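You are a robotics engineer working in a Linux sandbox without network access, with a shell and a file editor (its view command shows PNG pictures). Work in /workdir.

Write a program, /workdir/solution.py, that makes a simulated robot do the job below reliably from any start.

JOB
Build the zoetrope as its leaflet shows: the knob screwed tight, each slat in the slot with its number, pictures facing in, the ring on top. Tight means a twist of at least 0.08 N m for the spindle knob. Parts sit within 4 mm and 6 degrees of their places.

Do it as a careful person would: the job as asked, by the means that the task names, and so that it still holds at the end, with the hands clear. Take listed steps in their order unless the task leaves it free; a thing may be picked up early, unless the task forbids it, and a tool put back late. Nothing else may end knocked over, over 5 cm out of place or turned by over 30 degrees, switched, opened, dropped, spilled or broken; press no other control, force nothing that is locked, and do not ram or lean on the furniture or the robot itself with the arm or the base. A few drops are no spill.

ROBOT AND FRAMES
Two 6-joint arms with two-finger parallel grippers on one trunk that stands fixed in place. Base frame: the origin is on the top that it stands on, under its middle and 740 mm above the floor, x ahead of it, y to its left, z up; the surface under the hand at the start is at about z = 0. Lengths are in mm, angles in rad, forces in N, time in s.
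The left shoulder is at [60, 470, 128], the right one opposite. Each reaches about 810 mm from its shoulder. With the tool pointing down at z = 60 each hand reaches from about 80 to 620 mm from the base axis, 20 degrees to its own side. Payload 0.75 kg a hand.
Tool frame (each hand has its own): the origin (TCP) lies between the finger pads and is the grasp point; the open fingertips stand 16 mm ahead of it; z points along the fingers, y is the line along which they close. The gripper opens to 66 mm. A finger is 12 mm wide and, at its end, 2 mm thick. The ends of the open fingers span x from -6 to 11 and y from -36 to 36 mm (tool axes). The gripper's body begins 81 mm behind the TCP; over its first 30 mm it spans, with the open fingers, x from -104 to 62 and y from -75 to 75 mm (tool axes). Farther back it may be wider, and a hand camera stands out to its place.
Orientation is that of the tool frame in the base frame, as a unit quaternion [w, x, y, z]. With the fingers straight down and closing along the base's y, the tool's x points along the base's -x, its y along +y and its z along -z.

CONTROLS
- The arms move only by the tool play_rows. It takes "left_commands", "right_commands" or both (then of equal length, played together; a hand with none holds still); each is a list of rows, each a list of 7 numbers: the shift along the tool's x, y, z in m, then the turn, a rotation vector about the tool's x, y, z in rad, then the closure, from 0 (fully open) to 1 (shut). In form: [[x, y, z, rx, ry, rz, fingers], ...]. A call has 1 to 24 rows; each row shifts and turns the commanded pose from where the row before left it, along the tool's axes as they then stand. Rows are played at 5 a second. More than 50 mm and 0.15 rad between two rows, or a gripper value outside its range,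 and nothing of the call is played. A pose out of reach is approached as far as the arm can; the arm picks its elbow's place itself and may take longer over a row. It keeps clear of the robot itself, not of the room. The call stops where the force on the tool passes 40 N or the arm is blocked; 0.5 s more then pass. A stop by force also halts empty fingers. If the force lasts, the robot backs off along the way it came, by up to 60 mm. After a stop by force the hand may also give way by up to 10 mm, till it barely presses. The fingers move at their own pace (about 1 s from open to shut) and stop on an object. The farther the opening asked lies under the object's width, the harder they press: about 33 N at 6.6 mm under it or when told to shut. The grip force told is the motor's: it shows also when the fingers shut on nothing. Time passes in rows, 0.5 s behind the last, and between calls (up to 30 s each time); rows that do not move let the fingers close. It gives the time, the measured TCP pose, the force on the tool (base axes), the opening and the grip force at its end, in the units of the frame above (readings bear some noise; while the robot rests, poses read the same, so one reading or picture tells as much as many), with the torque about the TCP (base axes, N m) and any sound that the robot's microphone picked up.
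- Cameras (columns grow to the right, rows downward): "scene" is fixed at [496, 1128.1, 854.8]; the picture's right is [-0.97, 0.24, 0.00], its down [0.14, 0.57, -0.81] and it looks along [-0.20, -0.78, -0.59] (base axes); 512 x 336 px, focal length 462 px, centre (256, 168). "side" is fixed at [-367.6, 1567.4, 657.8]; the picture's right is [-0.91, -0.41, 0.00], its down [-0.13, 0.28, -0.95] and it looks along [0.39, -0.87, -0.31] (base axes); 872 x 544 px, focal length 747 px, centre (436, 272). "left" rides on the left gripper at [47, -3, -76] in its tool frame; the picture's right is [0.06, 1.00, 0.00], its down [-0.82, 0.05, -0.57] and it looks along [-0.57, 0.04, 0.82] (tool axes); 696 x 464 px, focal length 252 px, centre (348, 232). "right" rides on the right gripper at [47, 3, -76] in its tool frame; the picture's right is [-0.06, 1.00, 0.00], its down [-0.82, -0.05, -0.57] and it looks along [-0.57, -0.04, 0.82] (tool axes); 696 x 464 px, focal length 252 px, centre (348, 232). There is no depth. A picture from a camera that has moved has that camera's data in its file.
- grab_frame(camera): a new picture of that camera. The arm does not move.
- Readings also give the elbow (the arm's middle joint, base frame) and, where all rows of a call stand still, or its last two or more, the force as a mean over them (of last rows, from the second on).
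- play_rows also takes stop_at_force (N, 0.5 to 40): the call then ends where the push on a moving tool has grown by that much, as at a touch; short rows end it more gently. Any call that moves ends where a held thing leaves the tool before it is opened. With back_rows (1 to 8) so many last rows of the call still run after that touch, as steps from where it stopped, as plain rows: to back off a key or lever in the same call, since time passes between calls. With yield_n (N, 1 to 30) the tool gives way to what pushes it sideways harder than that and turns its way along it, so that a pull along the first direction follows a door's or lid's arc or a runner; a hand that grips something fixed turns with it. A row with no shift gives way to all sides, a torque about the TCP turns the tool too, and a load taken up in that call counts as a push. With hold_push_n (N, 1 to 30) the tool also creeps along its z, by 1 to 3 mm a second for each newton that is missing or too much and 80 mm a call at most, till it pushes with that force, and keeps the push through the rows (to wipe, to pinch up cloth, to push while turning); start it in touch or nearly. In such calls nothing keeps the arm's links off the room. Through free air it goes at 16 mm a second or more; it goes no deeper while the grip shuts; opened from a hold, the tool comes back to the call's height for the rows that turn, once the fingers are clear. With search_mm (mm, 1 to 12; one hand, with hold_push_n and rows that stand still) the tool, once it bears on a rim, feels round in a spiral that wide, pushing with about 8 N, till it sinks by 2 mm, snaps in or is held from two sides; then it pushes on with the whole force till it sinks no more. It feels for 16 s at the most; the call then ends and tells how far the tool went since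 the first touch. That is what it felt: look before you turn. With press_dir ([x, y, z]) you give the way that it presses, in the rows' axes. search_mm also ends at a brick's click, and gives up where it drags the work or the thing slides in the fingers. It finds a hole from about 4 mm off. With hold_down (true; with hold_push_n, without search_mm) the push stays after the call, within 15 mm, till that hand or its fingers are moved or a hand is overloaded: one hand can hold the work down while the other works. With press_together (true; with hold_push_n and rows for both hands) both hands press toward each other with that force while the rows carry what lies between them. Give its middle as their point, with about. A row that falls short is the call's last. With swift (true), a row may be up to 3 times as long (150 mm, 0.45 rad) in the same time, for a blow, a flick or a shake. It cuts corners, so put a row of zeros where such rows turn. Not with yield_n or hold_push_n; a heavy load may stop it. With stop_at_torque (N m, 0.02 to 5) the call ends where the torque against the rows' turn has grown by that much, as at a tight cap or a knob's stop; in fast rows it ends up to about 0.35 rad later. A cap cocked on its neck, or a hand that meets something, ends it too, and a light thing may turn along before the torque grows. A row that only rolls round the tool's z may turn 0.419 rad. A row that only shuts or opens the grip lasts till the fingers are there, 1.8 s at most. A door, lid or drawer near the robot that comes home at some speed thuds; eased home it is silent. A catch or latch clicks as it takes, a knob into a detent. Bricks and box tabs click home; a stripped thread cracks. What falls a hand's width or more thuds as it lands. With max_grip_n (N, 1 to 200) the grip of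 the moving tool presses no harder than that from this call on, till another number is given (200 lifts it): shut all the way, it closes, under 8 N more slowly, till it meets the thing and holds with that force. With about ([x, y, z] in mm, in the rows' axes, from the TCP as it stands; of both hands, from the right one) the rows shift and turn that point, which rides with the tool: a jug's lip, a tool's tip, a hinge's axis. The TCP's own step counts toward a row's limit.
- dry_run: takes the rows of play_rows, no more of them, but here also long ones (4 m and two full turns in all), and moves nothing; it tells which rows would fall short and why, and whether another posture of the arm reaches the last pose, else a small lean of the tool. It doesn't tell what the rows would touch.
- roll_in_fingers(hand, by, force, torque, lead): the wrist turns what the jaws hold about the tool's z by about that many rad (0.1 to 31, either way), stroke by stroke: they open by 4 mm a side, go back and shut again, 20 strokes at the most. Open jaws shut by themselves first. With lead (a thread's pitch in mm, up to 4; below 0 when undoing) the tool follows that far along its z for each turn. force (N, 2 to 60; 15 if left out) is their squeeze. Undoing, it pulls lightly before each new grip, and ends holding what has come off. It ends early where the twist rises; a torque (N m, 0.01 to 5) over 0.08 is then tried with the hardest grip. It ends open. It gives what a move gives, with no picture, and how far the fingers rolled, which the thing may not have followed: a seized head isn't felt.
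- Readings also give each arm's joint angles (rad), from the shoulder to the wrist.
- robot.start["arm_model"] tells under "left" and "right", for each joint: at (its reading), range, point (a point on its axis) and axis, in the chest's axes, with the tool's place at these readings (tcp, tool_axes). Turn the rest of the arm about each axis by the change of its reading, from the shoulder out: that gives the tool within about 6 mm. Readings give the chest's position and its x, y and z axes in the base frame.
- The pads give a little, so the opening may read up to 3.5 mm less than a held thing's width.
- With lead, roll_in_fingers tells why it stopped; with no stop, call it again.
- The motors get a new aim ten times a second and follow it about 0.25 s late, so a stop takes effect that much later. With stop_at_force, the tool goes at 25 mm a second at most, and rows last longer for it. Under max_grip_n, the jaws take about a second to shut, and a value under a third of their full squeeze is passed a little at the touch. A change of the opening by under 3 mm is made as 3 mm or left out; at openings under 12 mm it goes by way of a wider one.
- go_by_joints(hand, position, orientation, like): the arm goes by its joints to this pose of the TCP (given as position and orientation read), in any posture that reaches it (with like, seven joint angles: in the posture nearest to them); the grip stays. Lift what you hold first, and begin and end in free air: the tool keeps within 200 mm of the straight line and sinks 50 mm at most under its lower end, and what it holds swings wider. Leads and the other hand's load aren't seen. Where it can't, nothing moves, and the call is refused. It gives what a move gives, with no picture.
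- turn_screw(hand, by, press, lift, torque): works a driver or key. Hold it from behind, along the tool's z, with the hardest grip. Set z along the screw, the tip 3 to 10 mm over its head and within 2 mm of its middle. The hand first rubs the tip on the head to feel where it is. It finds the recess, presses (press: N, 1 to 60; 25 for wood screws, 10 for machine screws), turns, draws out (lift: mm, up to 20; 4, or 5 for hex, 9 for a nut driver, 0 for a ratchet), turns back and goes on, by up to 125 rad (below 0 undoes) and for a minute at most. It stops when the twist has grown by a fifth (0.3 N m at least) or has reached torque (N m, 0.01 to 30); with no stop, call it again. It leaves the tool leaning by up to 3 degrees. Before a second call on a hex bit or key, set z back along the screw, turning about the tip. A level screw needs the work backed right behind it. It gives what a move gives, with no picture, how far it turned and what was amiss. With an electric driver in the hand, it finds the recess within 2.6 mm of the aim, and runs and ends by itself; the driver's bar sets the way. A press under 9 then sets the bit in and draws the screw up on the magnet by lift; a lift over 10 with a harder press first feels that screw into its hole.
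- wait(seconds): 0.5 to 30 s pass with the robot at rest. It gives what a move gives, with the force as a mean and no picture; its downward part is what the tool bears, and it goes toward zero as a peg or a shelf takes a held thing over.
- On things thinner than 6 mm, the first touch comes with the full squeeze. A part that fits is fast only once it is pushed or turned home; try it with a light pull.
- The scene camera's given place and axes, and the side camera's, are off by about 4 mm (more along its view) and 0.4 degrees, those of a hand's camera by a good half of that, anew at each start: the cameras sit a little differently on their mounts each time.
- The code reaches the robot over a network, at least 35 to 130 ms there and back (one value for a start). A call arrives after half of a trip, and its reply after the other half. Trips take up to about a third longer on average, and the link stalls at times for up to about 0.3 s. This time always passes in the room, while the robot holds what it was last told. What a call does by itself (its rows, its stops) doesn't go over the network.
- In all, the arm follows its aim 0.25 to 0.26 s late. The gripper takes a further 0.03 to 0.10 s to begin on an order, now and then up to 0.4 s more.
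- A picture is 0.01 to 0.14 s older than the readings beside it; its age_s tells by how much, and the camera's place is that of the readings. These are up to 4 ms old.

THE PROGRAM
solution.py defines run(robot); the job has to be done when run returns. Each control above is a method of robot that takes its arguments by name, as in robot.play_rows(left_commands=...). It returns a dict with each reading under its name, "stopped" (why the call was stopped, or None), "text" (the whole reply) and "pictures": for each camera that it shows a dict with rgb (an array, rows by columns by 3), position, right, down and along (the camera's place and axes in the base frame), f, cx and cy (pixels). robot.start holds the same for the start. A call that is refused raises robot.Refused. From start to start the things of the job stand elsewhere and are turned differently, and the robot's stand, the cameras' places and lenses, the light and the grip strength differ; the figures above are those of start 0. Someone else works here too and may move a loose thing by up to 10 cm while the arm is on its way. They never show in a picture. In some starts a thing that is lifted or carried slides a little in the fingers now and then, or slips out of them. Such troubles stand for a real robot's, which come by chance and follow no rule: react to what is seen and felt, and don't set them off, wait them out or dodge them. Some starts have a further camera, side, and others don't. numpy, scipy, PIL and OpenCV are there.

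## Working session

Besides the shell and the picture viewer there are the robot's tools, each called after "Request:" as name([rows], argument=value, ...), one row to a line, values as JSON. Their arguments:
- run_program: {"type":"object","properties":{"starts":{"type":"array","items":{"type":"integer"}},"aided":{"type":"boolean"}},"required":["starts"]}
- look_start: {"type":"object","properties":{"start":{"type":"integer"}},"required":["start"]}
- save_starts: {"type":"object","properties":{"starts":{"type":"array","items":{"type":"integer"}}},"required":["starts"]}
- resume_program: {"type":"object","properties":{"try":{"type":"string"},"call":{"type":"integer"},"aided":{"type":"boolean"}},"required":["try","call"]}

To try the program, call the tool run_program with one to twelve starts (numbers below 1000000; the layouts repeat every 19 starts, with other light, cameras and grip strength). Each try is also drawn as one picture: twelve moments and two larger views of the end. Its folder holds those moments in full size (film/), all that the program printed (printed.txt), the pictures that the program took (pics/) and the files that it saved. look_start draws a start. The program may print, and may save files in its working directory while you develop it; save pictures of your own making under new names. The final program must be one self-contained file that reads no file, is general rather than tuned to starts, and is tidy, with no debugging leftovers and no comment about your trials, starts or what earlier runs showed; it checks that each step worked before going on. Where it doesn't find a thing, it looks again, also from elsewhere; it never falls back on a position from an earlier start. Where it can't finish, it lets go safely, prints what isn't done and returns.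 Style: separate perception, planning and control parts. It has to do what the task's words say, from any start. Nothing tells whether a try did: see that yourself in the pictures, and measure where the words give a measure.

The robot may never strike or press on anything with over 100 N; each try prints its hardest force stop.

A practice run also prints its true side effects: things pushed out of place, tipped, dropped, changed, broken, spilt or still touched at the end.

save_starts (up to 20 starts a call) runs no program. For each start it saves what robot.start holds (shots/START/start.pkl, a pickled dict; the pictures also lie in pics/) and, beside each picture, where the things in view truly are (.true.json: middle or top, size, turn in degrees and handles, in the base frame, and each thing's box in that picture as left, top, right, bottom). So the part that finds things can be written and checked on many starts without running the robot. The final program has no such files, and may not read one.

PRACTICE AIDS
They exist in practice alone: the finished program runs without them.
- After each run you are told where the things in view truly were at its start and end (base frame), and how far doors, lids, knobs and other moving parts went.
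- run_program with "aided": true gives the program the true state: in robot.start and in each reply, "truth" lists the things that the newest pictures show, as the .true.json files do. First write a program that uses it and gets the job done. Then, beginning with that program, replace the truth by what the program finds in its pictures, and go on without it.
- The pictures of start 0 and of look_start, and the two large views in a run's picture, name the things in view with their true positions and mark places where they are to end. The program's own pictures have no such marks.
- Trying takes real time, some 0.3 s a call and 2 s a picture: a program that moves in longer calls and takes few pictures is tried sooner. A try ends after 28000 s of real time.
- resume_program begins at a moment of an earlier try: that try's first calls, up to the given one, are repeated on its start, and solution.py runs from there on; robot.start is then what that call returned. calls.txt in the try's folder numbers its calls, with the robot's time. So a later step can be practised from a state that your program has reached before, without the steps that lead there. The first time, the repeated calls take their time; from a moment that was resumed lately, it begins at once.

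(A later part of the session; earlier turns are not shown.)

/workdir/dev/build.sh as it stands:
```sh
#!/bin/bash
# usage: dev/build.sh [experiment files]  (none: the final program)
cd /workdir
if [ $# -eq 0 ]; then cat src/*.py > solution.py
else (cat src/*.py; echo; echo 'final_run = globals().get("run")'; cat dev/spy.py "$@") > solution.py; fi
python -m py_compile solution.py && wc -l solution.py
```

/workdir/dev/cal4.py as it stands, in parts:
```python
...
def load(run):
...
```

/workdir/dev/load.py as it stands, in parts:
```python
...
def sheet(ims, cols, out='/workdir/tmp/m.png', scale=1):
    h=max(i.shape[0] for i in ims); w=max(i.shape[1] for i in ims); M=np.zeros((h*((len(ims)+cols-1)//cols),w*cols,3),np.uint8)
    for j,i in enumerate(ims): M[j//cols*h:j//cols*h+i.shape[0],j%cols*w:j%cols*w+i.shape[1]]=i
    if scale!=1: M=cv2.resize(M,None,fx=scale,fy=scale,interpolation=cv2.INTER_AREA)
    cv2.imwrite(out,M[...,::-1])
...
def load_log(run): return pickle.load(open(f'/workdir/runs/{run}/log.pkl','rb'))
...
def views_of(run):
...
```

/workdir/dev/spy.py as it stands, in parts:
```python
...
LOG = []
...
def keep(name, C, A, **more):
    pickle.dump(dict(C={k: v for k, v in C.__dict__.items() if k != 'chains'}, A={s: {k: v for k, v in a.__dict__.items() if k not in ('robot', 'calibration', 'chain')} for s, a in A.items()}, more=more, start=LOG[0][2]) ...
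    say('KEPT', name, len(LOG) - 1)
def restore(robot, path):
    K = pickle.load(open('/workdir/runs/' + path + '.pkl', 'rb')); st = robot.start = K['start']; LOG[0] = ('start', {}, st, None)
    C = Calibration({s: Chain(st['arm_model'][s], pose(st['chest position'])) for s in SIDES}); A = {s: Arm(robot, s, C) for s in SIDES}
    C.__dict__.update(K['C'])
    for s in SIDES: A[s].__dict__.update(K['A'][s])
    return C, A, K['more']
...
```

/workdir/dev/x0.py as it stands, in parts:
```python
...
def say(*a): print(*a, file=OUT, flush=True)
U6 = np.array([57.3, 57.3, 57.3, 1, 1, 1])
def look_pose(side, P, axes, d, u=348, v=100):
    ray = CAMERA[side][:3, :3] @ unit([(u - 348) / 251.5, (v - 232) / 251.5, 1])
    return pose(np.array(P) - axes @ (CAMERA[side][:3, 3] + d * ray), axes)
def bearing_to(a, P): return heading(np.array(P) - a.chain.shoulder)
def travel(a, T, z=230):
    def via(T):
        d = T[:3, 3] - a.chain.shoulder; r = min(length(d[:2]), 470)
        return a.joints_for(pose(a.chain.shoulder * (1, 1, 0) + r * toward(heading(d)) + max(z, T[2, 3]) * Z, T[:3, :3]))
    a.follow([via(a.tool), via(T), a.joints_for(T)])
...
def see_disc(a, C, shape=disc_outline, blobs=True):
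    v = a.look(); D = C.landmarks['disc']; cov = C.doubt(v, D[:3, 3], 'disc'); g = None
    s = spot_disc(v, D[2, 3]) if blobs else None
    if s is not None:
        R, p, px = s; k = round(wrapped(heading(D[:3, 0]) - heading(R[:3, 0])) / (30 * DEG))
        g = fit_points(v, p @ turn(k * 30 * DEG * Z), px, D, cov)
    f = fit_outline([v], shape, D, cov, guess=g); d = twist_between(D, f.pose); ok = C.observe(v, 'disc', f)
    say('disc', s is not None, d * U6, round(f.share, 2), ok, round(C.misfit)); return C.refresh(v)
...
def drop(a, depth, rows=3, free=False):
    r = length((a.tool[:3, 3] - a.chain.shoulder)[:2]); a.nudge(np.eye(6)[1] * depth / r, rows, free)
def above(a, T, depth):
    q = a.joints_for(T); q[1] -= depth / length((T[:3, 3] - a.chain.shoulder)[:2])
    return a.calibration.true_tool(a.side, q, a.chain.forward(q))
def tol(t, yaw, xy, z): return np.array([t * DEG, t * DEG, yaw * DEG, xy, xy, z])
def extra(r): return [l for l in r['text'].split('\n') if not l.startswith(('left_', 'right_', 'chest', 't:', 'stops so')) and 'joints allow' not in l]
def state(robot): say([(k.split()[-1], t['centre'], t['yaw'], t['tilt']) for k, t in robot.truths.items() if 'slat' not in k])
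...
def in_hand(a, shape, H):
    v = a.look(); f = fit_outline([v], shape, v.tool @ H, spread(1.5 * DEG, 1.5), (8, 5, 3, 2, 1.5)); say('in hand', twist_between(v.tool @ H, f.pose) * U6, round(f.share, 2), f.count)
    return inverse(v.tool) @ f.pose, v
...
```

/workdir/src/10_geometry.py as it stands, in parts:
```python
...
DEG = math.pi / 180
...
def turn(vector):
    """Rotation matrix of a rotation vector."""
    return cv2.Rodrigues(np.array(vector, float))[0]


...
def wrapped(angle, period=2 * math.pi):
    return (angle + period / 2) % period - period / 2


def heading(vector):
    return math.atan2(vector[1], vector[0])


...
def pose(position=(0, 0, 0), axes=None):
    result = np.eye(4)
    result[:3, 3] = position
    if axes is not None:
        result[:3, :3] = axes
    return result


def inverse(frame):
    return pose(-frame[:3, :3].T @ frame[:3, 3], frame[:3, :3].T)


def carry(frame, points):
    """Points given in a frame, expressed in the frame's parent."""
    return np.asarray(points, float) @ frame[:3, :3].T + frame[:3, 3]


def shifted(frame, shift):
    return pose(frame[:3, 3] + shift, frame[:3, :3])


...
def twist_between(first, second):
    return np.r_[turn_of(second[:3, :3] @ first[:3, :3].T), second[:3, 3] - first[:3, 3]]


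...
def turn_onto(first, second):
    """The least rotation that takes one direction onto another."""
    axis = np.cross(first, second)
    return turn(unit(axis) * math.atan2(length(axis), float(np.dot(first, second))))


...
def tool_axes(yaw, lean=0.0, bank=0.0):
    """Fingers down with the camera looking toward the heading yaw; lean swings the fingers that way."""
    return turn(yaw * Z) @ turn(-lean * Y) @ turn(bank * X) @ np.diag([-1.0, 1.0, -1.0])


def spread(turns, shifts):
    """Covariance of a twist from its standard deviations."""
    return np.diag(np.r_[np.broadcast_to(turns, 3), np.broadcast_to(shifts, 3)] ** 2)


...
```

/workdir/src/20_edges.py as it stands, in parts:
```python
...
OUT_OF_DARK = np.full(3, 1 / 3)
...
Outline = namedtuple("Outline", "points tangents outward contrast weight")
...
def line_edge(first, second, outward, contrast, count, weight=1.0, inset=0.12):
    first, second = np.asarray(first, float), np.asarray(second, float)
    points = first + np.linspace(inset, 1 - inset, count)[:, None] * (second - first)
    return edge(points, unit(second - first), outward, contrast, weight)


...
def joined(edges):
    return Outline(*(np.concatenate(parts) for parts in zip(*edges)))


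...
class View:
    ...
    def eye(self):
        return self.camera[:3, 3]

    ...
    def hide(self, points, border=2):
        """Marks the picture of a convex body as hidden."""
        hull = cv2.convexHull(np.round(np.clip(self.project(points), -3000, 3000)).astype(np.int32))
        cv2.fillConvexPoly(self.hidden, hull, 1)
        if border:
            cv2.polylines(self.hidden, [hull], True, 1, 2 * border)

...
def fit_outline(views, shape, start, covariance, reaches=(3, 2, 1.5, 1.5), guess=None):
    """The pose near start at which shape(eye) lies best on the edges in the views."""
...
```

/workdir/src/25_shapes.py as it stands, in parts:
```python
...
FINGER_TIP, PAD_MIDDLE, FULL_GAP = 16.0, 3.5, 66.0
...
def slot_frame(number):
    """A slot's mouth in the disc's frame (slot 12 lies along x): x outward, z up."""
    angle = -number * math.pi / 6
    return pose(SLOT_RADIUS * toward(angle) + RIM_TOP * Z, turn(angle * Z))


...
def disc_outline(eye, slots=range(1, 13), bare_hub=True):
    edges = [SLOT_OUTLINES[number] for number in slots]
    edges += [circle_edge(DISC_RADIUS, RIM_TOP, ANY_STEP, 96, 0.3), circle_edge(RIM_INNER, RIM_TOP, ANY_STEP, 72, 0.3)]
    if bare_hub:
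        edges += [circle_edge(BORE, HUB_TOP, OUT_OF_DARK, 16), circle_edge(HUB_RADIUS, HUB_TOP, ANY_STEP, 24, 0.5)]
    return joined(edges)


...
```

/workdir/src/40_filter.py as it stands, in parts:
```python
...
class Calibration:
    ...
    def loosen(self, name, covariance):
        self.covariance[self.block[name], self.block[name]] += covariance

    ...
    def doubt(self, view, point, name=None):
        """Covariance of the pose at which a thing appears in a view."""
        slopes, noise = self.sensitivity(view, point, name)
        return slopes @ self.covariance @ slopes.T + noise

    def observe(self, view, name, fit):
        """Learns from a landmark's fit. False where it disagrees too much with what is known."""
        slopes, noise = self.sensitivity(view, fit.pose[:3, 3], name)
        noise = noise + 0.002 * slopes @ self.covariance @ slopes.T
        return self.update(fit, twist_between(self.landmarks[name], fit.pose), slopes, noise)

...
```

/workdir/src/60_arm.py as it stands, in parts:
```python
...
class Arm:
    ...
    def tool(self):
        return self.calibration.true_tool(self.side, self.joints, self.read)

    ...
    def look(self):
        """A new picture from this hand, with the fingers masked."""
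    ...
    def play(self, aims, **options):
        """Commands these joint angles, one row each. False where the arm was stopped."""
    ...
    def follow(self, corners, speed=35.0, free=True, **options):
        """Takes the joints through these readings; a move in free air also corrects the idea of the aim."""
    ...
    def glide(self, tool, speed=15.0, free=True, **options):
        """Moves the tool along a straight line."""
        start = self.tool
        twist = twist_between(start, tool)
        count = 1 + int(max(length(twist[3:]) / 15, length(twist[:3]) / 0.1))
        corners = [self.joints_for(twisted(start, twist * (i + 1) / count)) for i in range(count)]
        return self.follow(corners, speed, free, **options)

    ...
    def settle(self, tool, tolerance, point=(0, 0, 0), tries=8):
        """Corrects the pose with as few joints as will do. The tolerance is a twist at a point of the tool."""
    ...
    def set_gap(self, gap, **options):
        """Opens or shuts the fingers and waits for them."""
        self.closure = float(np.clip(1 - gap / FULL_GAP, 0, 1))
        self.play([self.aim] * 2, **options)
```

Request:
resume_program(try="008_start16", call=129, aided=true)

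```text
start 16: the program ran to its end; ended at 351 s after 49 calls; force stops 0; side effects: none; picture: runs/009_start16/film.png
truly, at the start (base frame, mm): zoetrope foot middle [324.0, 32.0, 47.0], turned -89.0 degrees; brass bearing middle [222.0, 68.0, 6.0], turned 33.0 degrees; slotted disc middle [237.0, 285.0, 22.0], turned 166.0 degrees; white spacer middle [284.0, 416.0, 15.0], turned -1.0 degrees; picture slat middle [496.0, -243.0, 52.0], turned -91.0 degrees; picture slat middle [487.0, 372.0, 52.0], turned -89.0 degrees; picture slat middle [494.0, -405.0, 52.0], turned -91.0 degrees; picture slat middle [490.0, 210.0, 52.0], turned -89.0 degrees; picture slat middle [485.0, 480.0, 52.0], turned -89.0 degrees; picture slat middle [497.0, -189.0, 52.0], turned -91.0 degrees; picture slat middle [488.0, 318.0, 52.0], turned -89.0 degrees; picture slat middle [495.0, -351.0, 52.0], turned -91.0 degrees; picture slat middle [486.0, 426.0, 52.0], turned -89.0 degrees; picture slat middle [498.0, -135.0, 52.0], turned -91.0 degrees; picture slat middle [495.0, -297.0, 52.0], turned -91.0 degrees; picture slat middle [489.0, 264.0, 52.0], turned -89.0 degrees
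truly, at the end (base frame, mm): zoetrope foot middle [240.0, 11.0, 47.0], turned -83.0 degrees; brass bearing middle [240.0, 12.0, 42.0], turned 59.0 degrees; slotted disc middle [240.0, 12.0, 61.0], turned 134.0 degrees; white spacer middle [240.0, 12.0, 80.0], turned -50.0 degrees; picture slat middle [497.0, -243.0, 52.0], turned -91.0 degrees; picture slat middle [487.0, 372.0, 52.0], turned -89.0 degrees; picture slat middle [494.0, -405.0, 52.0], turned -91.0 degrees; picture slat middle [490.0, 210.0, 52.0], turned -89.0 degrees; picture slat middle [485.0, 480.0, 52.0], turned -89.0 degrees; picture slat middle [497.0, -189.0, 52.0], turned -91.0 degrees; picture slat middle [488.0, 318.0, 52.0], turned -89.0 degrees; picture slat middle [495.0, -351.0, 52.0], turned -91.0 degrees; picture slat middle [486.0, 426.0, 52.0], turned -89.0 degrees; picture slat middle [498.0, -135.0, 52.0], turned -91.0 degrees; picture slat middle [496.0, -297.0, 52.0], turned -91.0 degrees; picture slat middle [489.0, 264.0, 52.0], turned -89.0 degrees
```

```bash
cd /workdir; cat $(ls -d runs/* | tail -1)/out.txt
```

```text
disc True [ 4.42  0.36 -1.1  -9.3  21.8  10.52] 0.94 True 9
disc True [ 0.24 -0.16 -0.14  1.16 -0.03  1.24] 0.92 True 4
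disc True [-0.07 -0.01 -0.1  -0.3  -0.44  0.48] 0.94 True 2
red [ 368.53 -218.34   18.  ] [197.59 201.13]
red [ 399.48 -397.82   18.  ] [28.23 34.78]
red [601.3  -95.03  18.  ] [ 84.72 124.55]
red [619.32  80.15  18.  ] [ 57.6  116.38]
pick [-0.06 -0.04 -0.   -4.27 -3.02 -2.59] 0.39622641509433965 21
at grasp [-0.34  0.13  0.19  0.03  0.62  0.94]
gap 25.4 21.1
in hand [ 0.78  0.67 -0.01 -0.4   0.34  0.93] 0.51 22
disc False [ 0.03  0.17  0.03 -0.61 -0.5  -1.03] 1.0 True 5
settle True [  0.38   0.55 100.43]
in hand [-0.2   0.39  0.   -0.33  0.76 -1.31] 0.55 24
disc False [ 0.02  0.04  0.01 -0.14  0.11  0.08] 1.0 True 1
settle False [  0.98  -0.28 102.1 ]
dropped [ 0.67 -0.86 92.74] [-3.2 -9.5  1. ]
KEPT knob 36
   stopped: 37 the arm has no room for the strokes
roll [ 1.19  1.88 90.33] 25.4 [2.6 4.1 0.8] [-0.17, 0.03, 0.03] ['fingers rolled: 2.67', 'strokes: 5', 'stopped: the arm has no room for the strokes']
[('foot', [240.0, 13.0, 47.0], -83.0, 0), ('bearing', [241.0, 14.0, 42.0], 59.0, 0), ('disc', [240.0, 13.0, 61.0], 134.0, 0), ('spacer', [240.0, 13.0, 80.0], -50.0, 0)]
   stopped: 39 the arm has no room for the strokes
roll [ 1.37  1.38 89.53] 25.3 [-0.8 -2.7 -0.4] [-0.01, -0.05, 0.02] ['fingers rolled: 0.052', 'strokes: 3', 'stopped: the arm has no room for the strokes']
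[('foot', [240.0, 13.0, 47.0], -83.0, 0), ('bearing', [240.0, 14.0, 42.0], 59.0, 0), ('disc', [240.0, 13.0, 61.0], 134.0, 0), ('spacer', [240.0, 13.0, 80.0], -50.0, 0)]
   stopped: 41 the arm has no room for the strokes
roll [ 1.01  0.58 91.51] 27.4 [ 5.7 12.   5.1] [-0.26, 0.02, 0.05] ['fingers rolled: 1.396', 'strokes: 4', 'stopped: the arm has no room for the strokes']
[('foot', [240.0, 12.0, 47.0], -83.0, 0), ('bearing', [240.0, 13.0, 42.0], 59.0, 0), ('disc', [240.0, 12.0, 61.0], 134.0, 0), ('spacer', [240.0, 12.0, 80.0], -50.0, 0)]
   stopped: 43 the arm has no room for the strokes
roll [ 1.1  -1.04 92.25] 26.3 [0.7 1.3 0.4] [0.0, -0.09, 0.04] ['fingers rolled: 0.052', 'strokes: 3', 'stopped: the arm has no room for the strokes']
[('foot', [240.0, 12.0, 47.0], -83.0, 0), ('bearing', [240.0, 12.0, 42.0], 59.0, 0), ('disc', [240.0, 12.0, 61.0], 134.0, 0), ('spacer', [240.0, 12.0, 80.0], -50.0, 0)]
   stopped: 45 the arm has no room for the strokes
roll [ 0.54 -0.01 96.42] 27.4 [2.2 5.8 2.7] [0.05, 0.05, 0.01] ['fingers rolled: 1.117', 'strokes: 3', 'stopped: the arm has no room for the strokes']
[('foot', [240.0, 11.0, 47.0], -83.0, 0), ('bearing', [240.0, 12.0, 42.0], 59.0, 0), ('disc', [240.0, 12.0, 61.0], 134.0, 0), ('spacer', [240.0, 12.0, 80.0], -50.0, 0)]
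[('foot', [240.0, 11.0, 47.0], -83.0, 0), ('bearing', [240.0, 12.0, 42.0], 59.0, 0), ('disc', [240.0, 12.0, 61.0], 134.0, 0), ('spacer', [240.0, 12.0, 80.0], -50.0, 0)]
KEPT done 49
```

```bash
cd /workdir; python - <<'E'
exec(open('/workdir/dev/load.py').read())
st,C,V=views_of('009_start16')
print([v.call for v in V])
sheet([cv2.resize(v.rgb[80:280,223:473].astype(np.uint8),None,fx=1.5,fy=1.5) for v in V[4:]],4,scale=1)
L=load_log('009_start16')
for i,(n,k,r,t) in enumerate(L):
    if i>33 and 'right_position' in r: print(i,n,r['t'],r['right_position'],r['right_joint angles'])
print(L[37][2]['text'])
E
```

```text
[2, 4, 6, 8, 11, 18, 19, 25, 26, 36, 38, 40, 42, 44, 46, 49]
34 play_rows 192.0 [231.1, 24.0, 123.6] [1.232, 0.567, 0.0, 1.091, 0.016, 1.421, 0.012]
35 play_rows 193.5 [231.0, 23.8, 114.0] [1.23, 0.586, 0.0, 1.089, 0.019, 1.424, 0.012]
37 roll_in_fingers 225.4 [231.5, 22.9, 111.6] [1.225, 0.597, 0.0, 1.08, 0.03, 1.436, 2.683]
39 roll_in_fingers 252.8 [231.7, 22.4, 110.8] [1.223, 0.595, 0.0, 1.084, 0.031, 1.433, 2.702]
41 roll_in_fingers 290.9 [231.1, 21.6, 112.8] [1.218, 0.595, 0.0, 1.08, 0.044, 1.443, 2.979]
43 roll_in_fingers 318.0 [231.8, 20.0, 113.5] [1.215, 0.592, 0.0, 1.082, 0.049, 1.447, 2.742]
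45 roll_in_fingers 347.8 [231.6, 21.0, 117.7] [1.215, 0.59, 0.0, 1.072, 0.051, 1.457, 2.546]
47 play_rows 349.0 [231.2, 20.6, 116.2] [1.215, 0.59, 0.0, 1.077, 0.051, 1.452, 2.55]
48 play_rows 350.7 [230.9, 19.4, 163.4] [1.215, 0.585, 0.0, 0.93, 0.051, 1.609, 2.555]
t: 225.4
left_position: [330.6, 334.9, 260.4]
left_orientation: [0.019, 0.178, 0.984, 0.008]
left_contact_force: [0.8, -0.1, 0.3]
left_moment: [0.02, 0.02, 0.0]
left_finger_gap: 49.9
left_finger_force: 0.0
left_joint angles: [0.48, -0.206, 0.0, 1.688, -0.026, 1.627, 0.12]
left_elbow: [58.0, 471.0, 434.0]
right_position: [231.5, 22.9, 111.6]
right_orientation: [-0.018, 0.667, 0.745, 0.008]
right_contact_force: [2.6, 4.1, 0.8]
right_moment: [-0.17, 0.03, 0.03]
right_finger_gap: 25.4
right_finger_force: 12.3
right_joint angles: [1.225, 0.597, 0.0, 1.08, 0.03, 1.436, 2.683]
right_elbow: [134.1, -265.0, 343.1]
chest position: [0.1, -0.0, 128.0]
chest axes: [[1.0, 0.0, 0.0], [0.0, 1.0, 0.0], [0.0, 0.0, 1.0]]
fingers rolled: 2.67
strokes: 5
stopped: the arm has no room for the strokes
```

View /workdir/tmp/m.png

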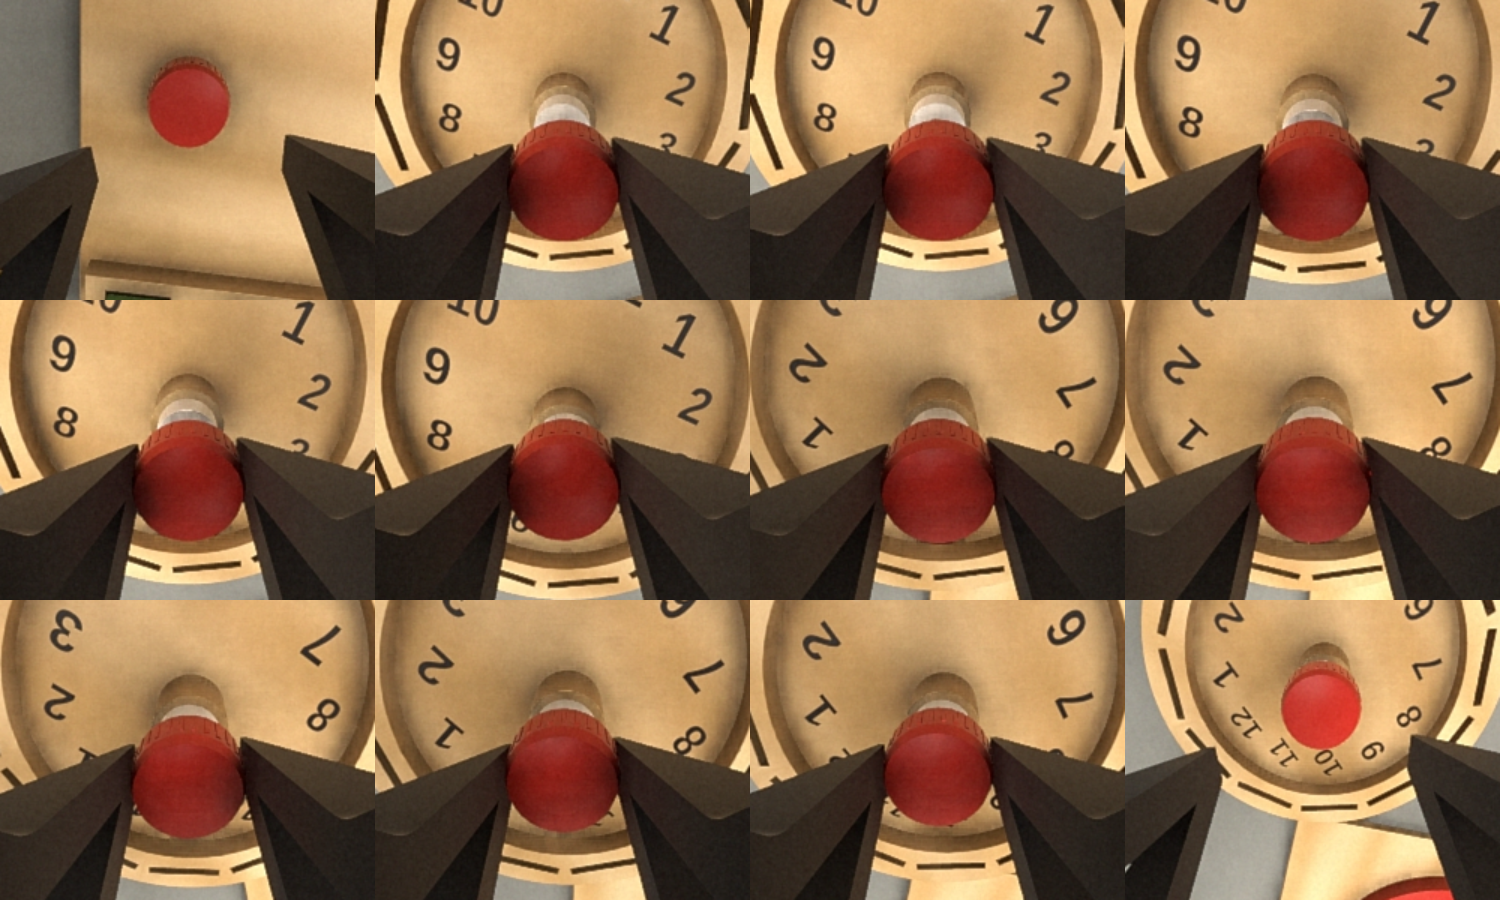

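```bash
cd /workdir; sed -n '1,2p;160,168p' runs/009_start16/calls.txt | cut -c1-150
cat > dev/e9.py <<'E'
def roll(a, by, rate=.4, **k):
    n = math.ceil(abs(by) / rate); base = a.aim.copy(); sgn = 1
    return a.play([base + np.eye(6)[5] * by * (i + 1) / n for i in range(n)], **k)
def go(robot):
    C, A, M = restore(robot, '009_start16/knob'); L, R = A['left'], A['right']; H = M['H']
    F = lambda: C.landmarks['disc'][:3, 3] * (1, 1, 0); hd = bearing_to(R, F())
    z = R.tool[2, 3] + 1
    for stroke in range(8):
        R.set_gap(40); roll(R, -2.7 - R.aim[5])
        G = pose(F() + z * Z, turn_onto(R.tool[:3, 2], -Z) @ R.tool[:3, :3]); R.settle(G, tol(.7, 5, .6, 1.5)); R.set_gap(0); say('regrip', twist_between(G, R.tool) * U6, R.gap)
        drop(R, 4, 1); z0 = R.tool[2, 3]
        for k in range(4):
            ok = roll(R, 1.35, .2, stop_at_torque=0.12); say(stroke, k, ok, R.tool[:3, 3] - F(), 'lag', (R.aim - R.joints) * 1000, R.force, R.reply['right_moment'])
            if not ok: break
        z += R.tool[2, 3] - z0
        R.look(); state(robot)
        if not ok: break
    keep('tight', C, A)
    for k in range(8):
        roll(R, .02); say('more', R.joints[5], 'lag', (R.aim - R.joints) * 1000, R.reply['right_moment'], extra(R.reply))
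        if abs(R.reply['right_moment'][2]) > .3: break
    R.look(); state(robot)
    R.set_gap(50); R.glide(shifted(R.tool, 50 * Z)); R.look(); state(robot); keep('done', C, A)
E
dev/build.sh dev/x0.py dev/e9.py
```

```text
1 2.8 s play_rows
2 5.3 s play_rows
160 189.7 s play_rows
161 190.5 s play_rows
162 191.2 s play_rows
163 192.0 s play_rows
164 193.5 s play_rows
165 193.6 s grab_frame
166 225.4 s roll_in_fingers
167 225.5 s grab_frame
168 252.8 s roll_in_fingers
857 solution.py
```

Request:
resume_program(try="009_start16", call=165, aided=true)

```text
start 16: the program ran to its end; ended at 323 s after 95 calls; force stops 0; side effects: none; picture: runs/010_start16/film.png
truly, at the start (base frame, mm): zoetrope foot middle [324.0, 32.0, 47.0], turned -89.0 degrees; brass bearing middle [222.0, 68.0, 6.0], turned 33.0 degrees; slotted disc middle [237.0, 285.0, 22.0], turned 166.0 degrees; white spacer middle [284.0, 416.0, 15.0], turned -1.0 degrees; picture slat middle [496.0, -243.0, 52.0], turned -91.0 degrees; picture slat middle [487.0, 372.0, 52.0], turned -89.0 degrees; picture slat middle [494.0, -405.0, 52.0], turned -91.0 degrees; picture slat middle [490.0, 210.0, 52.0], turned -89.0 degrees; picture slat middle [485.0, 480.0, 52.0], turned -89.0 degrees; picture slat middle [497.0, -189.0, 52.0], turned -91.0 degrees; picture slat middle [488.0, 318.0, 52.0], turned -89.0 degrees; picture slat middle [495.0, -351.0, 52.0], turned -91.0 degrees; picture slat middle [486.0, 426.0, 52.0], turned -89.0 degrees; picture slat middle [498.0, -135.0, 52.0], turned -91.0 degrees; picture slat middle [495.0, -297.0, 52.0], turned -91.0 degrees; picture slat middle [489.0, 264.0, 52.0], turned -89.0 degrees
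truly, at the end (base frame, mm): zoetrope foot middle [240.0, 11.0, 47.0], turned -85.0 degrees; slotted disc middle [241.0, 11.0, 61.0], turned 132.0 degrees; white spacer middle [240.0, 11.0, 80.0], turned -52.0 degrees; picture slat middle [497.0, -243.0, 52.0], turned -91.0 degrees; picture slat middle [487.0, 372.0, 52.0], turned -89.0 degrees; picture slat middle [494.0, -405.0, 52.0], turned -91.0 degrees; picture slat middle [490.0, 210.0, 52.0], turned -89.0 degrees; picture slat middle [485.0, 480.0, 52.0], turned -89.0 degrees; picture slat middle [497.0, -189.0, 52.0], turned -91.0 degrees; picture slat middle [488.0, 318.0, 52.0], turned -89.0 degrees; picture slat middle [486.0, 426.0, 52.0], turned -89.0 degrees; picture slat middle [498.0, -135.0, 52.0], turned -91.0 degrees; picture slat middle [496.0, -297.0, 52.0], turned -91.0 degrees; picture slat middle [489.0, 264.0, 52.0], turned -89.0 degrees; top ring middle [380.0, -213.0, 17.0], turned 167.0 degrees; spindle knob middle [240.0, 11.0, 95.0], turned -37.0 degrees
```

```bash
cd /workdir; cat $(ls -d runs/* | tail -1)/out.txt
```

```text
regrip [ 0.04  0.01  0.32  0.31  0.46 -0.37] 27.0
0 0 True [  0.14   1.56 110.86] lag [-1.98  7.49  2.04  2.67  2.62  9.92] [-4.1 -8.6 -0.5] [-0.09, -0.02, 0.03]
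0 1 True [  1.42   2.05 110.61] lag [0.13 6.33 3.32 2.66 5.56 6.52] [-0.1 -1.8  1. ] [0.0, 0.05, 0.03]
0 2 True [  1.99   0.94 110.27] lag [1.81 6.49 1.79 2.73 3.03 8.66] [-2.8 -8.2 -0.1] [0.14, -0.13, 0.03]
0 3 True [  1.22   0.34 110.16] lag [ 0.33  4.81  4.28  3.59 -4.04  0.21] [-2.  -5.2  1.3] [0.12, 0.09, 0.04]
[('foot', [240.0, 13.0, 47.0], -83.0, 0), ('disc', [240.0, 13.0, 61.0], 134.0, 0), ('spacer', [240.0, 13.0, 80.0], -50.0, 0), ('ring', [380.0, -213.0, 17.0], 167.0, 0), ('knob', [240.0, 13.0, 102.0], 9.0, 0)]
regrip [ 0.13 -0.12 -0.12  0.12  0.27  1.54] 26.9
1 0 True [ -0.26   1.57 111.24] lag [-1.03  5.86  3.64 -1.09  1.45  6.59] [-2.8 -4.4 -0.2] [-0.23, 0.06, 0.04]
1 1 True [  1.01   1.96 110.97] lag [ 0.99  6.26  2.   -0.77  7.24  7.85] [2.1 5.8 3.7] [-0.16, -0.05, 0.06]
1 2 True [  1.69   0.74 110.64] lag [ 2.68  6.06  1.3  -0.06  3.48  5.74] [-1.5 -4.2  0.1] [0.2, -0.11, -0.03]
1 3 True [  0.9   -0.16 110.43] lag [ 2.12  4.56  3.14 -1.05 -4.17  2.74] [-2.  -6.3  1. ] [0.22, -0.01, 0.02]
[('foot', [240.0, 13.0, 47.0], -83.0, 0), ('disc', [240.0, 13.0, 61.0], 134.0, 0), ('spacer', [240.0, 13.0, 80.0], -50.0, 0), ('ring', [380.0, -213.0, 17.0], 167.0, 0), ('knob', [240.0, 13.0, 100.0], 60.0, 0)]
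regrip [-0.52  0.19 -0.22 -0.97 -0.74  0.83] 25.9
2 0 True [ -1.84   1.67 109.51] lag [-2.02  6.86  3.33 -2.81  6.41  7.94] [1.  3.7 1.2] [-0.15, 0.15, 0.07]
2 1 True [  2.18   1.23 109.27] lag [ 3.93  6.59  2.96  1.82 11.14  8.97] [1.9 3.  0.3] [0.18, 0.0, 0.07]
2 2 True [  4.01  -2.41 108.86] lag [ 9.52  6.35  1.96  2.39 -1.63  4.1 ] [-1.6 -7.1  0.2] [0.49, 0.06, 0.02]
2 3 True [  1.56  -4.09 108.42] lag [  6.04   6.46   0.21   2.3  -11.59   7.39] [ 0.9 -2.6  6.7] [-0.03, 0.18, 0.05]
[('foot', [240.0, 11.0, 47.0], -85.0, 0), ('disc', [240.0, 11.0, 61.0], 132.0, 0), ('spacer', [240.0, 11.0, 80.0], -52.0, 0), ('ring', [380.0, -213.0, 17.0], 167.0, 0), ('knob', [240.0, 11.0, 99.0], 116.0, 0)]
regrip [-0.35 -0.31 -0.14  1.49 -1.07 -0.4 ] 25.3
3 0 True [  1.59  -1.37 106.82] lag [-0.25  8.69  0.34  1.98 -1.6   1.77] [-0.5 -4.2  3. ] [0.09, 0.11, 0.03]
3 1 True [  1.09  -1.67 106.73] lag [-0.12  9.57 -1.52  0.02 -1.89  5.58] [1.5 3.  4.7] [-0.25, 0.09, 0.06]
3 2 True [  0.88  -1.47 106.4 ] lag [-0.12  9.78 -3.   -1.53  0.14  3.42] [-1.  -3.2  2.7] [-0.25, 0.26, 0.04]
3 3 True [  1.28  -0.87 106.  ] lag [ 0.16  6.89  0.59 -1.69 -0.37  4.22] [2.7 4.1 7. ] [-0.22, 0.32, 0.03]
[('foot', [240.0, 11.0, 47.0], -85.0, 0), ('disc', [240.0, 11.0, 61.0], 132.0, 0), ('spacer', [240.0, 11.0, 80.0], -52.0, 0), ('ring', [380.0, -213.0, 17.0], 167.0, 0), ('knob', [240.0, 11.0, 98.0], 165.0, 0)]
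regrip [ 0.18  0.07 -0.03  1.62 -0.77  1.34] 25.9
4 0 True [  1.91  -1.38 107.59] lag [ 0.45  9.51 -0.78  1.62 -1.51  9.83] [-0.3 -2.7  5.3] [-0.22, -0.02, 0.02]
4 1 True [  1.41  -1.47 107.3 ] lag [-0.11  9.24 -1.3   0.99 -2.4   7.81] [-1.4 -2.8  5. ] [-0.13, -0.04, 0.02]
4 2 True [  0.83  -0.96 107.08] lag [-1.53  9.67 -2.76  0.96  0.48  0.08] [ 0.5 -0.3  4.4] [-0.24, 0.19, 0.01]
4 3 True [  1.03  -0.67 106.78] lag [-1.6   8.1  -1.08  1.28  0.61  4.34] [-0.5 -2.3  3. ] [-0.22, 0.13, 0.04]
[('foot', [240.0, 11.0, 47.0], -85.0, 0), ('disc', [240.0, 11.0, 61.0], 132.0, 0), ('spacer', [240.0, 11.0, 80.0], -52.0, 0), ('ring', [380.0, -213.0, 17.0], 167.0, 0), ('knob', [240.0, 11.0, 97.0], -146.0, 0)]
regrip [ 0.02 -0.38 -0.08  1.96 -0.47  0.74] 26.3
5 0 True [  2.05  -1.38 105.86] lag [ 0.75  8.27  0.85  0.21 -5.17  8.1 ] [-0.9 -2.5  4.2] [0.08, 0.13, 0.05]
5 1 True [  1.26  -1.67 105.49] lag [-0.25  8.19 -0.24 -0.2  -6.63  6.35] [-1.4 -2.5  5. ] [-0.01, 0.04, 0.04]
5 2 True [  0.77  -1.16 105.26] lag [-1.67  8.6  -1.72  0.07 -3.63  8.28] [-2.5 -3.   3.7] [-0.29, 0.17, 0.04]
5 3 True [  0.96  -0.46 105.11] lag [-1.43  8.44 -2.02 -1.14  0.78 11.45] [-3.5 -8.3  0.1] [0.11, -0.02, 0.0]
[('foot', [240.0, 11.0, 47.0], -85.0, 0), ('disc', [241.0, 11.0, 61.0], 132.0, 0), ('spacer', [240.0, 11.0, 80.0], -52.0, 0), ('ring', [380.0, -213.0, 17.0], 167.0, 0), ('knob', [240.0, 11.0, 96.0], -99.0, 0)]
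regrip [-0.04  0.18 -0.14  1.59 -0.99  0.31] 26.8
6 0 True [  1.6   -1.19 104.33] lag [-0.18  8.    1.5   1.14 -2.32  9.94] [1.8 4.2 7.8] [-0.22, 0.03, 0.02]
6 1 True [  1.39  -1.19 104.03] lag [ 0.01  7.44  1.45 -0.17 -3.2   7.56] [-0.2 -0.7  6.8] [-0.19, 0.13, 0.01]
6 2 True [  1.19  -0.99 103.81] lag [-0.19  7.89  0.01 -1.17 -0.7   6.15] [-1.5 -5.2  2.7] [0.18, -0.03, 0.06]
6 3 True [  1.4   -0.79 103.51] lag [-0.42  6.44  1.55 -0.25 -0.98 30.38] [-1.4 -4.2  3.3] [-0.11, 0.16, 0.21]
[('foot', [240.0, 11.0, 47.0], -85.0, 0), ('disc', [241.0, 11.0, 61.0], 132.0, 0), ('spacer', [240.0, 11.0, 80.0], -52.0, 0), ('ring', [380.0, -213.0, 17.0], 167.0, 0), ('knob', [240.0, 11.0, 95.0], -44.0, 0)]
regrip [-0.45 -0.41 -0.07  1.28 -1.07  0.5 ] 27.0
   stopped: 82 stopped in row 3 (right hand): the torque grew by the amount asked; the commanded pose is now the measured one
7 0 False [  1.28  -1.08 103.51] lag [0. 0. 0. 0. 0. 0.] [2.1 6.7 3.3] [-0.14, 0.08, -0.13]
[('foot', [240.0, 11.0, 47.0], -85.0, 0), ('disc', [241.0, 11.0, 61.0], 132.0, 0), ('spacer', [240.0, 11.0, 80.0], -52.0, 0), ('ring', [380.0, -213.0, 17.0], 167.0, 0), ('knob', [240.0, 11.0, 95.0], -33.0, 0)]
KEPT tight 83
more -2.5940612448226164 lag [ 0.44 -0.   -0.01 -1.16 -0.   21.34] [-0.29, 0.07, -0.03] []
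more -2.583108199648559 lag [ 0.32  0.35 -0.67 -0.99  1.23 30.39] [-0.26, 0.09, 0.09] []
more -2.5641525701539787 lag [ 0.33  0.83 -1.43 -1.46  0.23 31.43] [0.31, -0.12, 0.06] []
more -2.553197660119567 lag [ 0.2   0.28 -0.47 -1.29 -0.29 40.48] [-0.12, 0.0, 0.15] []
more -2.536392521242097 lag [ 0.09  0.31 -0.5  -1.   -0.23 43.67] [-0.25, 0.1, 0.12] []
more -2.5164638969533684 lag [ 0.1   0.59 -1.34 -0.97  0.61 43.74] [-0.21, 0.09, 0.15] []
more -2.4904628155974287 lag [-0.32 -1.18  1.81  0.19 -2.97 37.74] [0.12, 0.06, 0.15] []
more -2.472349289413857 lag [-0.2  -0.98  1.49 -0.13 -2.45 39.63] [-0.08, 0.08, 0.19] []
[('foot', [240.0, 11.0, 47.0], -85.0, 0), ('disc', [241.0, 11.0, 61.0], 132.0, 0), ('spacer', [240.0, 11.0, 80.0], -52.0, 0), ('ring', [380.0, -213.0, 17.0], 167.0, 0), ('knob', [240.0, 11.0, 95.0], -38.0, 0)]
[('foot', [240.0, 11.0, 47.0], -85.0, 0), ('disc', [241.0, 11.0, 61.0], 132.0, 0), ('spacer', [240.0, 11.0, 80.0], -52.0, 0), ('ring', [380.0, -213.0, 17.0], 167.0, 0), ('knob', [240.0, 11.0, 95.0], -37.0, 0)]
KEPT done 95
```

```bash
cd /workdir
cat >> src/25_shapes.py <<'E'


SLAT_THICKNESS, SLAT_WIDTH, SLAT_HEIGHT = 3.0, 30.0, 85.0


def slat_outline(eye, low=0.0, high=SLAT_HEIGHT):
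    """The silhouette of a slat between two heights; its picture faces along -x."""
    half = np.array([SLAT_THICKNESS, SLAT_WIDTH, SLAT_HEIGHT]) / 2
    eye, edges = eye - half[2] * Z, []
    for along, (first, second) in enumerate(((1, 2), (0, 2), (0, 1))):
        for one, other in itertools.product((-1, 1), repeat=2):
            if (one * eye[first] > half[first]) != (other * eye[second] > half[second]):
                outward = one * np.eye(3)[first] + other * np.eye(3)[second]
                middle, reach = outward * half + half[2] * Z, np.eye(3)[along] * half
                edges.append(line_edge(middle - reach, middle + reach, outward, OUT_OF_DARK, (3, 10, 24)[along],
                                       inset=(0.3, 0.08, 0.02)[along]))
    outline = joined(edges)
    return Outline(*(part[np.abs(outline.points[:, 2] - (low + high) / 2) < (high - low) / 2 + 0.01] for part in outline))
E
cat > dev/e10.py <<'E'
def go(robot):
    C, A, M = restore(robot, '010_start16/done'); L, R = A['left'], A['right']
    C.loosen('disc', spread((0, 0, 3 * DEG), (2, 2, 0))); shape = lambda e: disc_outline(e, bare_hub=False)
    P = C.landmarks['disc'][:3, 3]; travel(R, look_pose('right', P, tool_axes(bearing_to(R, P), 10 * DEG), 200, v=110), 180); see_disc(R, C, shape); see_disc(R, C, shape, False)
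    for k, xy in ((1, (497, -243)), (3, (494.3, -405)), (11, (495.6, -297))):
        S = pose((*xy, 9), turn(-1 * DEG * Z)); say('== slat', k, len(LOG))
        travel(R, look_pose('right', S[:3, 3] + 50 * Z, tool_axes(0, 25 * DEG), 200, v=200), 200); v = R.look()
        f = fit_outline([v], lambda e: slat_outline(e, 14), S, spread(1.5 * DEG, (3, 3, .5)), (8, 5, 3, 2, 1.5)); say('front', twist_between(S, f.pose) * U6, f.share, f.count); S = f.pose
        D = C.landmarks['disc']; slot = lambda: C.landmarks['disc'] @ slot_frame(k); out = heading(slot()[:3, 0]); hd = bearing_to(R, slot()[:3, 3])
        sg = 1 if abs(wrapped(out + math.pi / 2 - hd)) < 2.2 else -1; say('slot', slot()[:3, 3], out / DEG, hd / DEG, sg)
        grasp = lambda S: S @ pose(84 * Z, tool_axes(sg * math.pi / 2)) @ pose((-PAD_MIDDLE, 0, 0))
        R.set_gap(24); travel(R, shifted(grasp(S), 35 * Z), 160); v = R.look()
        f = fit_outline([v], lambda e: slat_outline(e, 14), S, spread(.7 * DEG, (1.5, 1.5, .5)), (4, 3, 2, 1.5)); say('hover', twist_between(S, f.pose) * U6, f.share, f.count); S = f.pose
        G = grasp(S); R.glide(shifted(G, 10 * Z)); R.settle(above(R, G, 10), tol(1, 1.5, .7, 2)); drop(R, 10, free=True); say('at grasp', twist_between(G, R.tool) * U6); R.look()
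        R.set_gap(0); say('gap', R.gap); H = inverse(R.tool) @ S; R.glide(shifted(R.tool, 35 * Z), 8); say('lifted', R.gap, R.force)
        entry = lambda z: slot() @ pose(z * Z) @ inverse(H)
        travel(R, entry(22), 225)
        for it in range(2):
            H, v = in_hand(R, lambda e: slat_outline(e, 0, 66), H); say('  H', H[:3, 3], H[:3, 2], H[:3, 0])
            v.hide(carry(v.tool @ H, list(itertools.product((-1.5, 1.5), (-15, 15), (0, 85)))))
            D = C.landmarks['disc']; f = fit_outline([v], shape, D, C.doubt(v, D[:3, 3], 'disc')); say('disc', twist_between(D, f.pose) * U6, f.share, C.observe(v, 'disc', f))
            say('settle', R.settle(above(R, entry(0), 5), tol(.7, .6, .35, 2), H[:3, 3]), twist_between(slot(), R.tool @ H) * U6)
        R.look(); keep(f'slat{k}', C, A, H=H)
        for i in range(3):
            drop(R, 8, 3); say('dropped', (inverse(slot()) @ R.tool @ H)[:3, 3], R.force, extra(R.reply)); R.look() if i != 1 else 0
        R.follow([R.joints]); R.set_gap(20); R.glide(shifted(R.tool, 35 * Z)); C.loosen('disc', spread((0, 0, 1 * DEG), (.5, .5, 0))); see_disc(R, C, shape, False)
        state(robot); say([(t['centre'], t['yaw'], t['tilt']) for t in robot.seen if 'slat' in t['name'] and t['centre'][0] < 400])
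    keep('done', C, A)
E
dev/build.sh dev/x0.py dev/e10.py; tail -1 runs/010_start16/calls.txt
```

```text
880 solution.py
260 323.1 s grab_frame
```

Request:
resume_program(try="010_start16", call=260, aided=true)

```text
start 16: the program ran to its end; ended at 411 s after 77 calls; force stops 0; side effects: zo slat3 is still touched; picture: runs/011_start16/film.png
truly, at the start (base frame, mm): zoetrope foot middle [324.0, 32.0, 47.0], turned -89.0 degrees; brass bearing middle [222.0, 68.0, 6.0], turned 33.0 degrees; slotted disc middle [237.0, 285.0, 22.0], turned 166.0 degrees; white spacer middle [284.0, 416.0, 15.0], turned -1.0 degrees; picture slat middle [496.0, -243.0, 52.0], turned -91.0 degrees; picture slat middle [487.0, 372.0, 52.0], turned -89.0 degrees; picture slat middle [494.0, -405.0, 52.0], turned -91.0 degrees; picture slat middle [490.0, 210.0, 52.0], turned -89.0 degrees; picture slat middle [485.0, 480.0, 52.0], turned -89.0 degrees; picture slat middle [497.0, -189.0, 52.0], turned -91.0 degrees; picture slat middle [488.0, 318.0, 52.0], turned -89.0 degrees; picture slat middle [495.0, -351.0, 52.0], turned -91.0 degrees; picture slat middle [486.0, 426.0, 52.0], turned -89.0 degrees; picture slat middle [498.0, -135.0, 52.0], turned -91.0 degrees; picture slat middle [495.0, -297.0, 52.0], turned -91.0 degrees; picture slat middle [489.0, 264.0, 52.0], turned -89.0 degrees
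truly, at the end (base frame, mm): zoetrope foot middle [240.0, 11.0, 47.0], turned -85.0 degrees; slotted disc middle [240.0, 11.0, 61.0], turned 129.0 degrees; white spacer middle [240.0, 11.0, 80.0], turned -53.0 degrees; picture slat middle [134.0, -140.0, 2.0], turned -26.0 degrees; picture slat middle [487.0, 372.0, 52.0], turned -89.0 degrees; picture slat middle [203.0, 63.0, 106.0], turned 39.0 degrees; picture slat middle [490.0, 210.0, 52.0], turned -89.0 degrees; picture slat middle [485.0, 480.0, 52.0], turned -89.0 degrees; picture slat middle [497.0, -189.0, 52.0], turned -91.0 degrees; picture slat middle [488.0, 318.0, 52.0], turned -89.0 degrees; picture slat middle [495.0, -351.0, 52.0], turned -91.0 degrees; picture slat middle [486.0, 426.0, 52.0], turned -89.0 degrees; picture slat middle [498.0, -135.0, 52.0], turned -91.0 degrees; picture slat middle [496.0, -297.0, 52.0], turned -91.0 degrees; picture slat middle [489.0, 264.0, 52.0], turned -89.0 degrees; top ring middle [380.0, -213.0, 17.0], turned 167.0 degrees
Traceback (most recent call last):
  File "solution.py", line 791, in run
    try: go(robot)
         ~~^^^^^^^
  File "solution.py", line 878, in go
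    R.follow([R.joints]); R.set_gap(20); R.glide(shifted(R.tool, 35 * Z)); C.loosen('disc', spread((0, 0, 1 * DEG), (.5, .5, 0))); see_disc(R, C, shape, False)
                                         ~~~~~~~^^^^^^^^^^^^^^^^^^^^^^^^^
  File "solution.py", line 722, in glide
    corners = [self.joints_for(twisted(start, twist * (i + 1) / count)) for i in range(count)]
               ~~~~~~~~~~~~~~~^^^^^^^^^^^^^^^^^^^^^^^^^^^^^^^^^^^^^^^^^
  File "solution.py", line 655, in joints_for
    raise Trouble(f"the {self.side} hand cannot reach {np.round(tool[:3, 3])}")
<run_path>.Trouble: the right hand cannot reach [204.  70. 162.]
```

```bash
cd /workdir; cat $(ls -d runs/* | tail -1)/out.txt
```

```text
disc True [ 0.01 -0.01 -1.29  1.85 -1.37  0.15] 1.0 True 2
disc False [-0.01 -0.    0.01  0.04 -0.05  0.05] 1.0 True 0
== slat 1 5
front [-0.26 -1.19 -0.21 -4.92 -3.58 -0.11] 1.0 56
slot [174.12  -3.49  63.99] -167.8790024451451 76.2652844651229 -1
hover [-0.32 -0.44 -0.38  1.89  1.37 -0.03] 0.5238095238095238 33
at grasp [-0.57 -0.08 -0.01 -0.01 -0.27  3.29]
gap 2.2
lifted 2.0 [ 1.1  0.7 -5.8]
in hand [ 0.78 -1.34  0.13  0.49  0.01  0.01] 0.76 31
  H [ 3.68 -1.68 86.96] [ 0.    0.03 -1.  ] [0.   1.   0.03]
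disc [0.09 0.02 0.02 0.09 1.13 0.27] 1.0 True
settle True [ 0.74 -0.05  0.    0.    0.13  3.41]
in hand [ 1.14  0.02  0.11  0.44 -0.67  0.09] 0.71 29
  H [ 4.42 -1.97 86.85] [ 0.02  0.03 -1.  ] [0.   1.   0.03]
disc [ 0.05 -0.02 -0.01 -0.03  0.25  0.21] 0.9953703703703703 True
settle True [ 0.8   0.35 -0.29  0.33  0.61  3.29]
KEPT slat1 28
dropped [-0.95 -1.47  0.21] [ -3.2 -10.    0.9] []
dropped [-1.61 -3.13 -0.  ] [ -3.  -11.6   6. ] []
dropped [-2.29 -4.71 -0.13] [-2.7 -6.5  5.8] []
disc False [ 0.   -0.02 -3.37  0.35 -0.22  0.1 ] 0.88 True 13
[('foot', [240.0, 11.0, 47.0], -85.0, 0), ('disc', [241.0, 11.0, 61.0], 128.0, 0), ('spacer', [241.0, 11.0, 80.0], -54.0, 0), ('ring', [380.0, -213.0, 17.0], 167.0, 0)]
[([134.0, -140.0, 2.0], -26.0, 90)]
== slat 3 38
front [ 0.04 -1.28 -0.46 -5.02 -5.09 -0.14] 1.0 35
slot [198.47  64.21  64.02] 128.38462505766603 75.47808578182591 -1
hover [ 0.21  1.39  0.49 -0.57  0.24  0.12] 0.9365079365079365 59
at grasp [-0.05  0.33  0.12 -0.12 -0.1   0.52]
gap 2.2
lifted 2.0 [ 2.  -0.1 -5.4]
in hand [-0.44 -0.29 -1.51  1.51 -0.89  0.08] 0.97 33
  H [ 2.17 -0.04 83.13] [-0. -0. -1.] [-0.03  1.   -0.  ]
disc [ 0.05 -0.03 -0.72  0.49  0.63  0.27] 1.0 True
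settle False [0.88 0.42 0.45 0.06 1.74 9.54]
in hand [-0.49 -1.65  0.33 -0.1  -1.74 -0.02] 0.68 28
  H [ 3.36 -1.32 83.13] [ 0.02  0.02 -1.  ] [-0.02  1.    0.02]
disc [-0.07  0.02  0.09 -0.09 -0.27  0.15] 0.8962264150943396 True
settle False [ 0.48  0.12 -0.07  0.21  2.37  5.62]
KEPT slat3 70
dropped [ 1.51 -1.16  1.31] [-1.9 -7.9 -1.4] []
dropped [ 1.41 -1.28 -1.34] [ -4.1 -16.4  -2.5] []
dropped [ 1.63 -1.96 -1.65] [ -3.8 -14.8  -0.8] []
```

```bash
cd /workdir; python - <<'E'
exec(open('/workdir/dev/load.py').read())
st,C,V=views_of('011_start16')
print([v.call for v in V])
sheet([cv2.resize(V[i].rgb[0:300,198:498].astype(np.uint8),None,fx=1.3,fy=1.3) for i in (2,3,4,5,7,8,9,10,11,12,14,16,17,18)],4,scale=1)
E
```

```text
[3, 4, 6, 9, 16, 21, 25, 28, 30, 33, 37, 39, 42, 47, 52, 61, 70, 72, 75]
```

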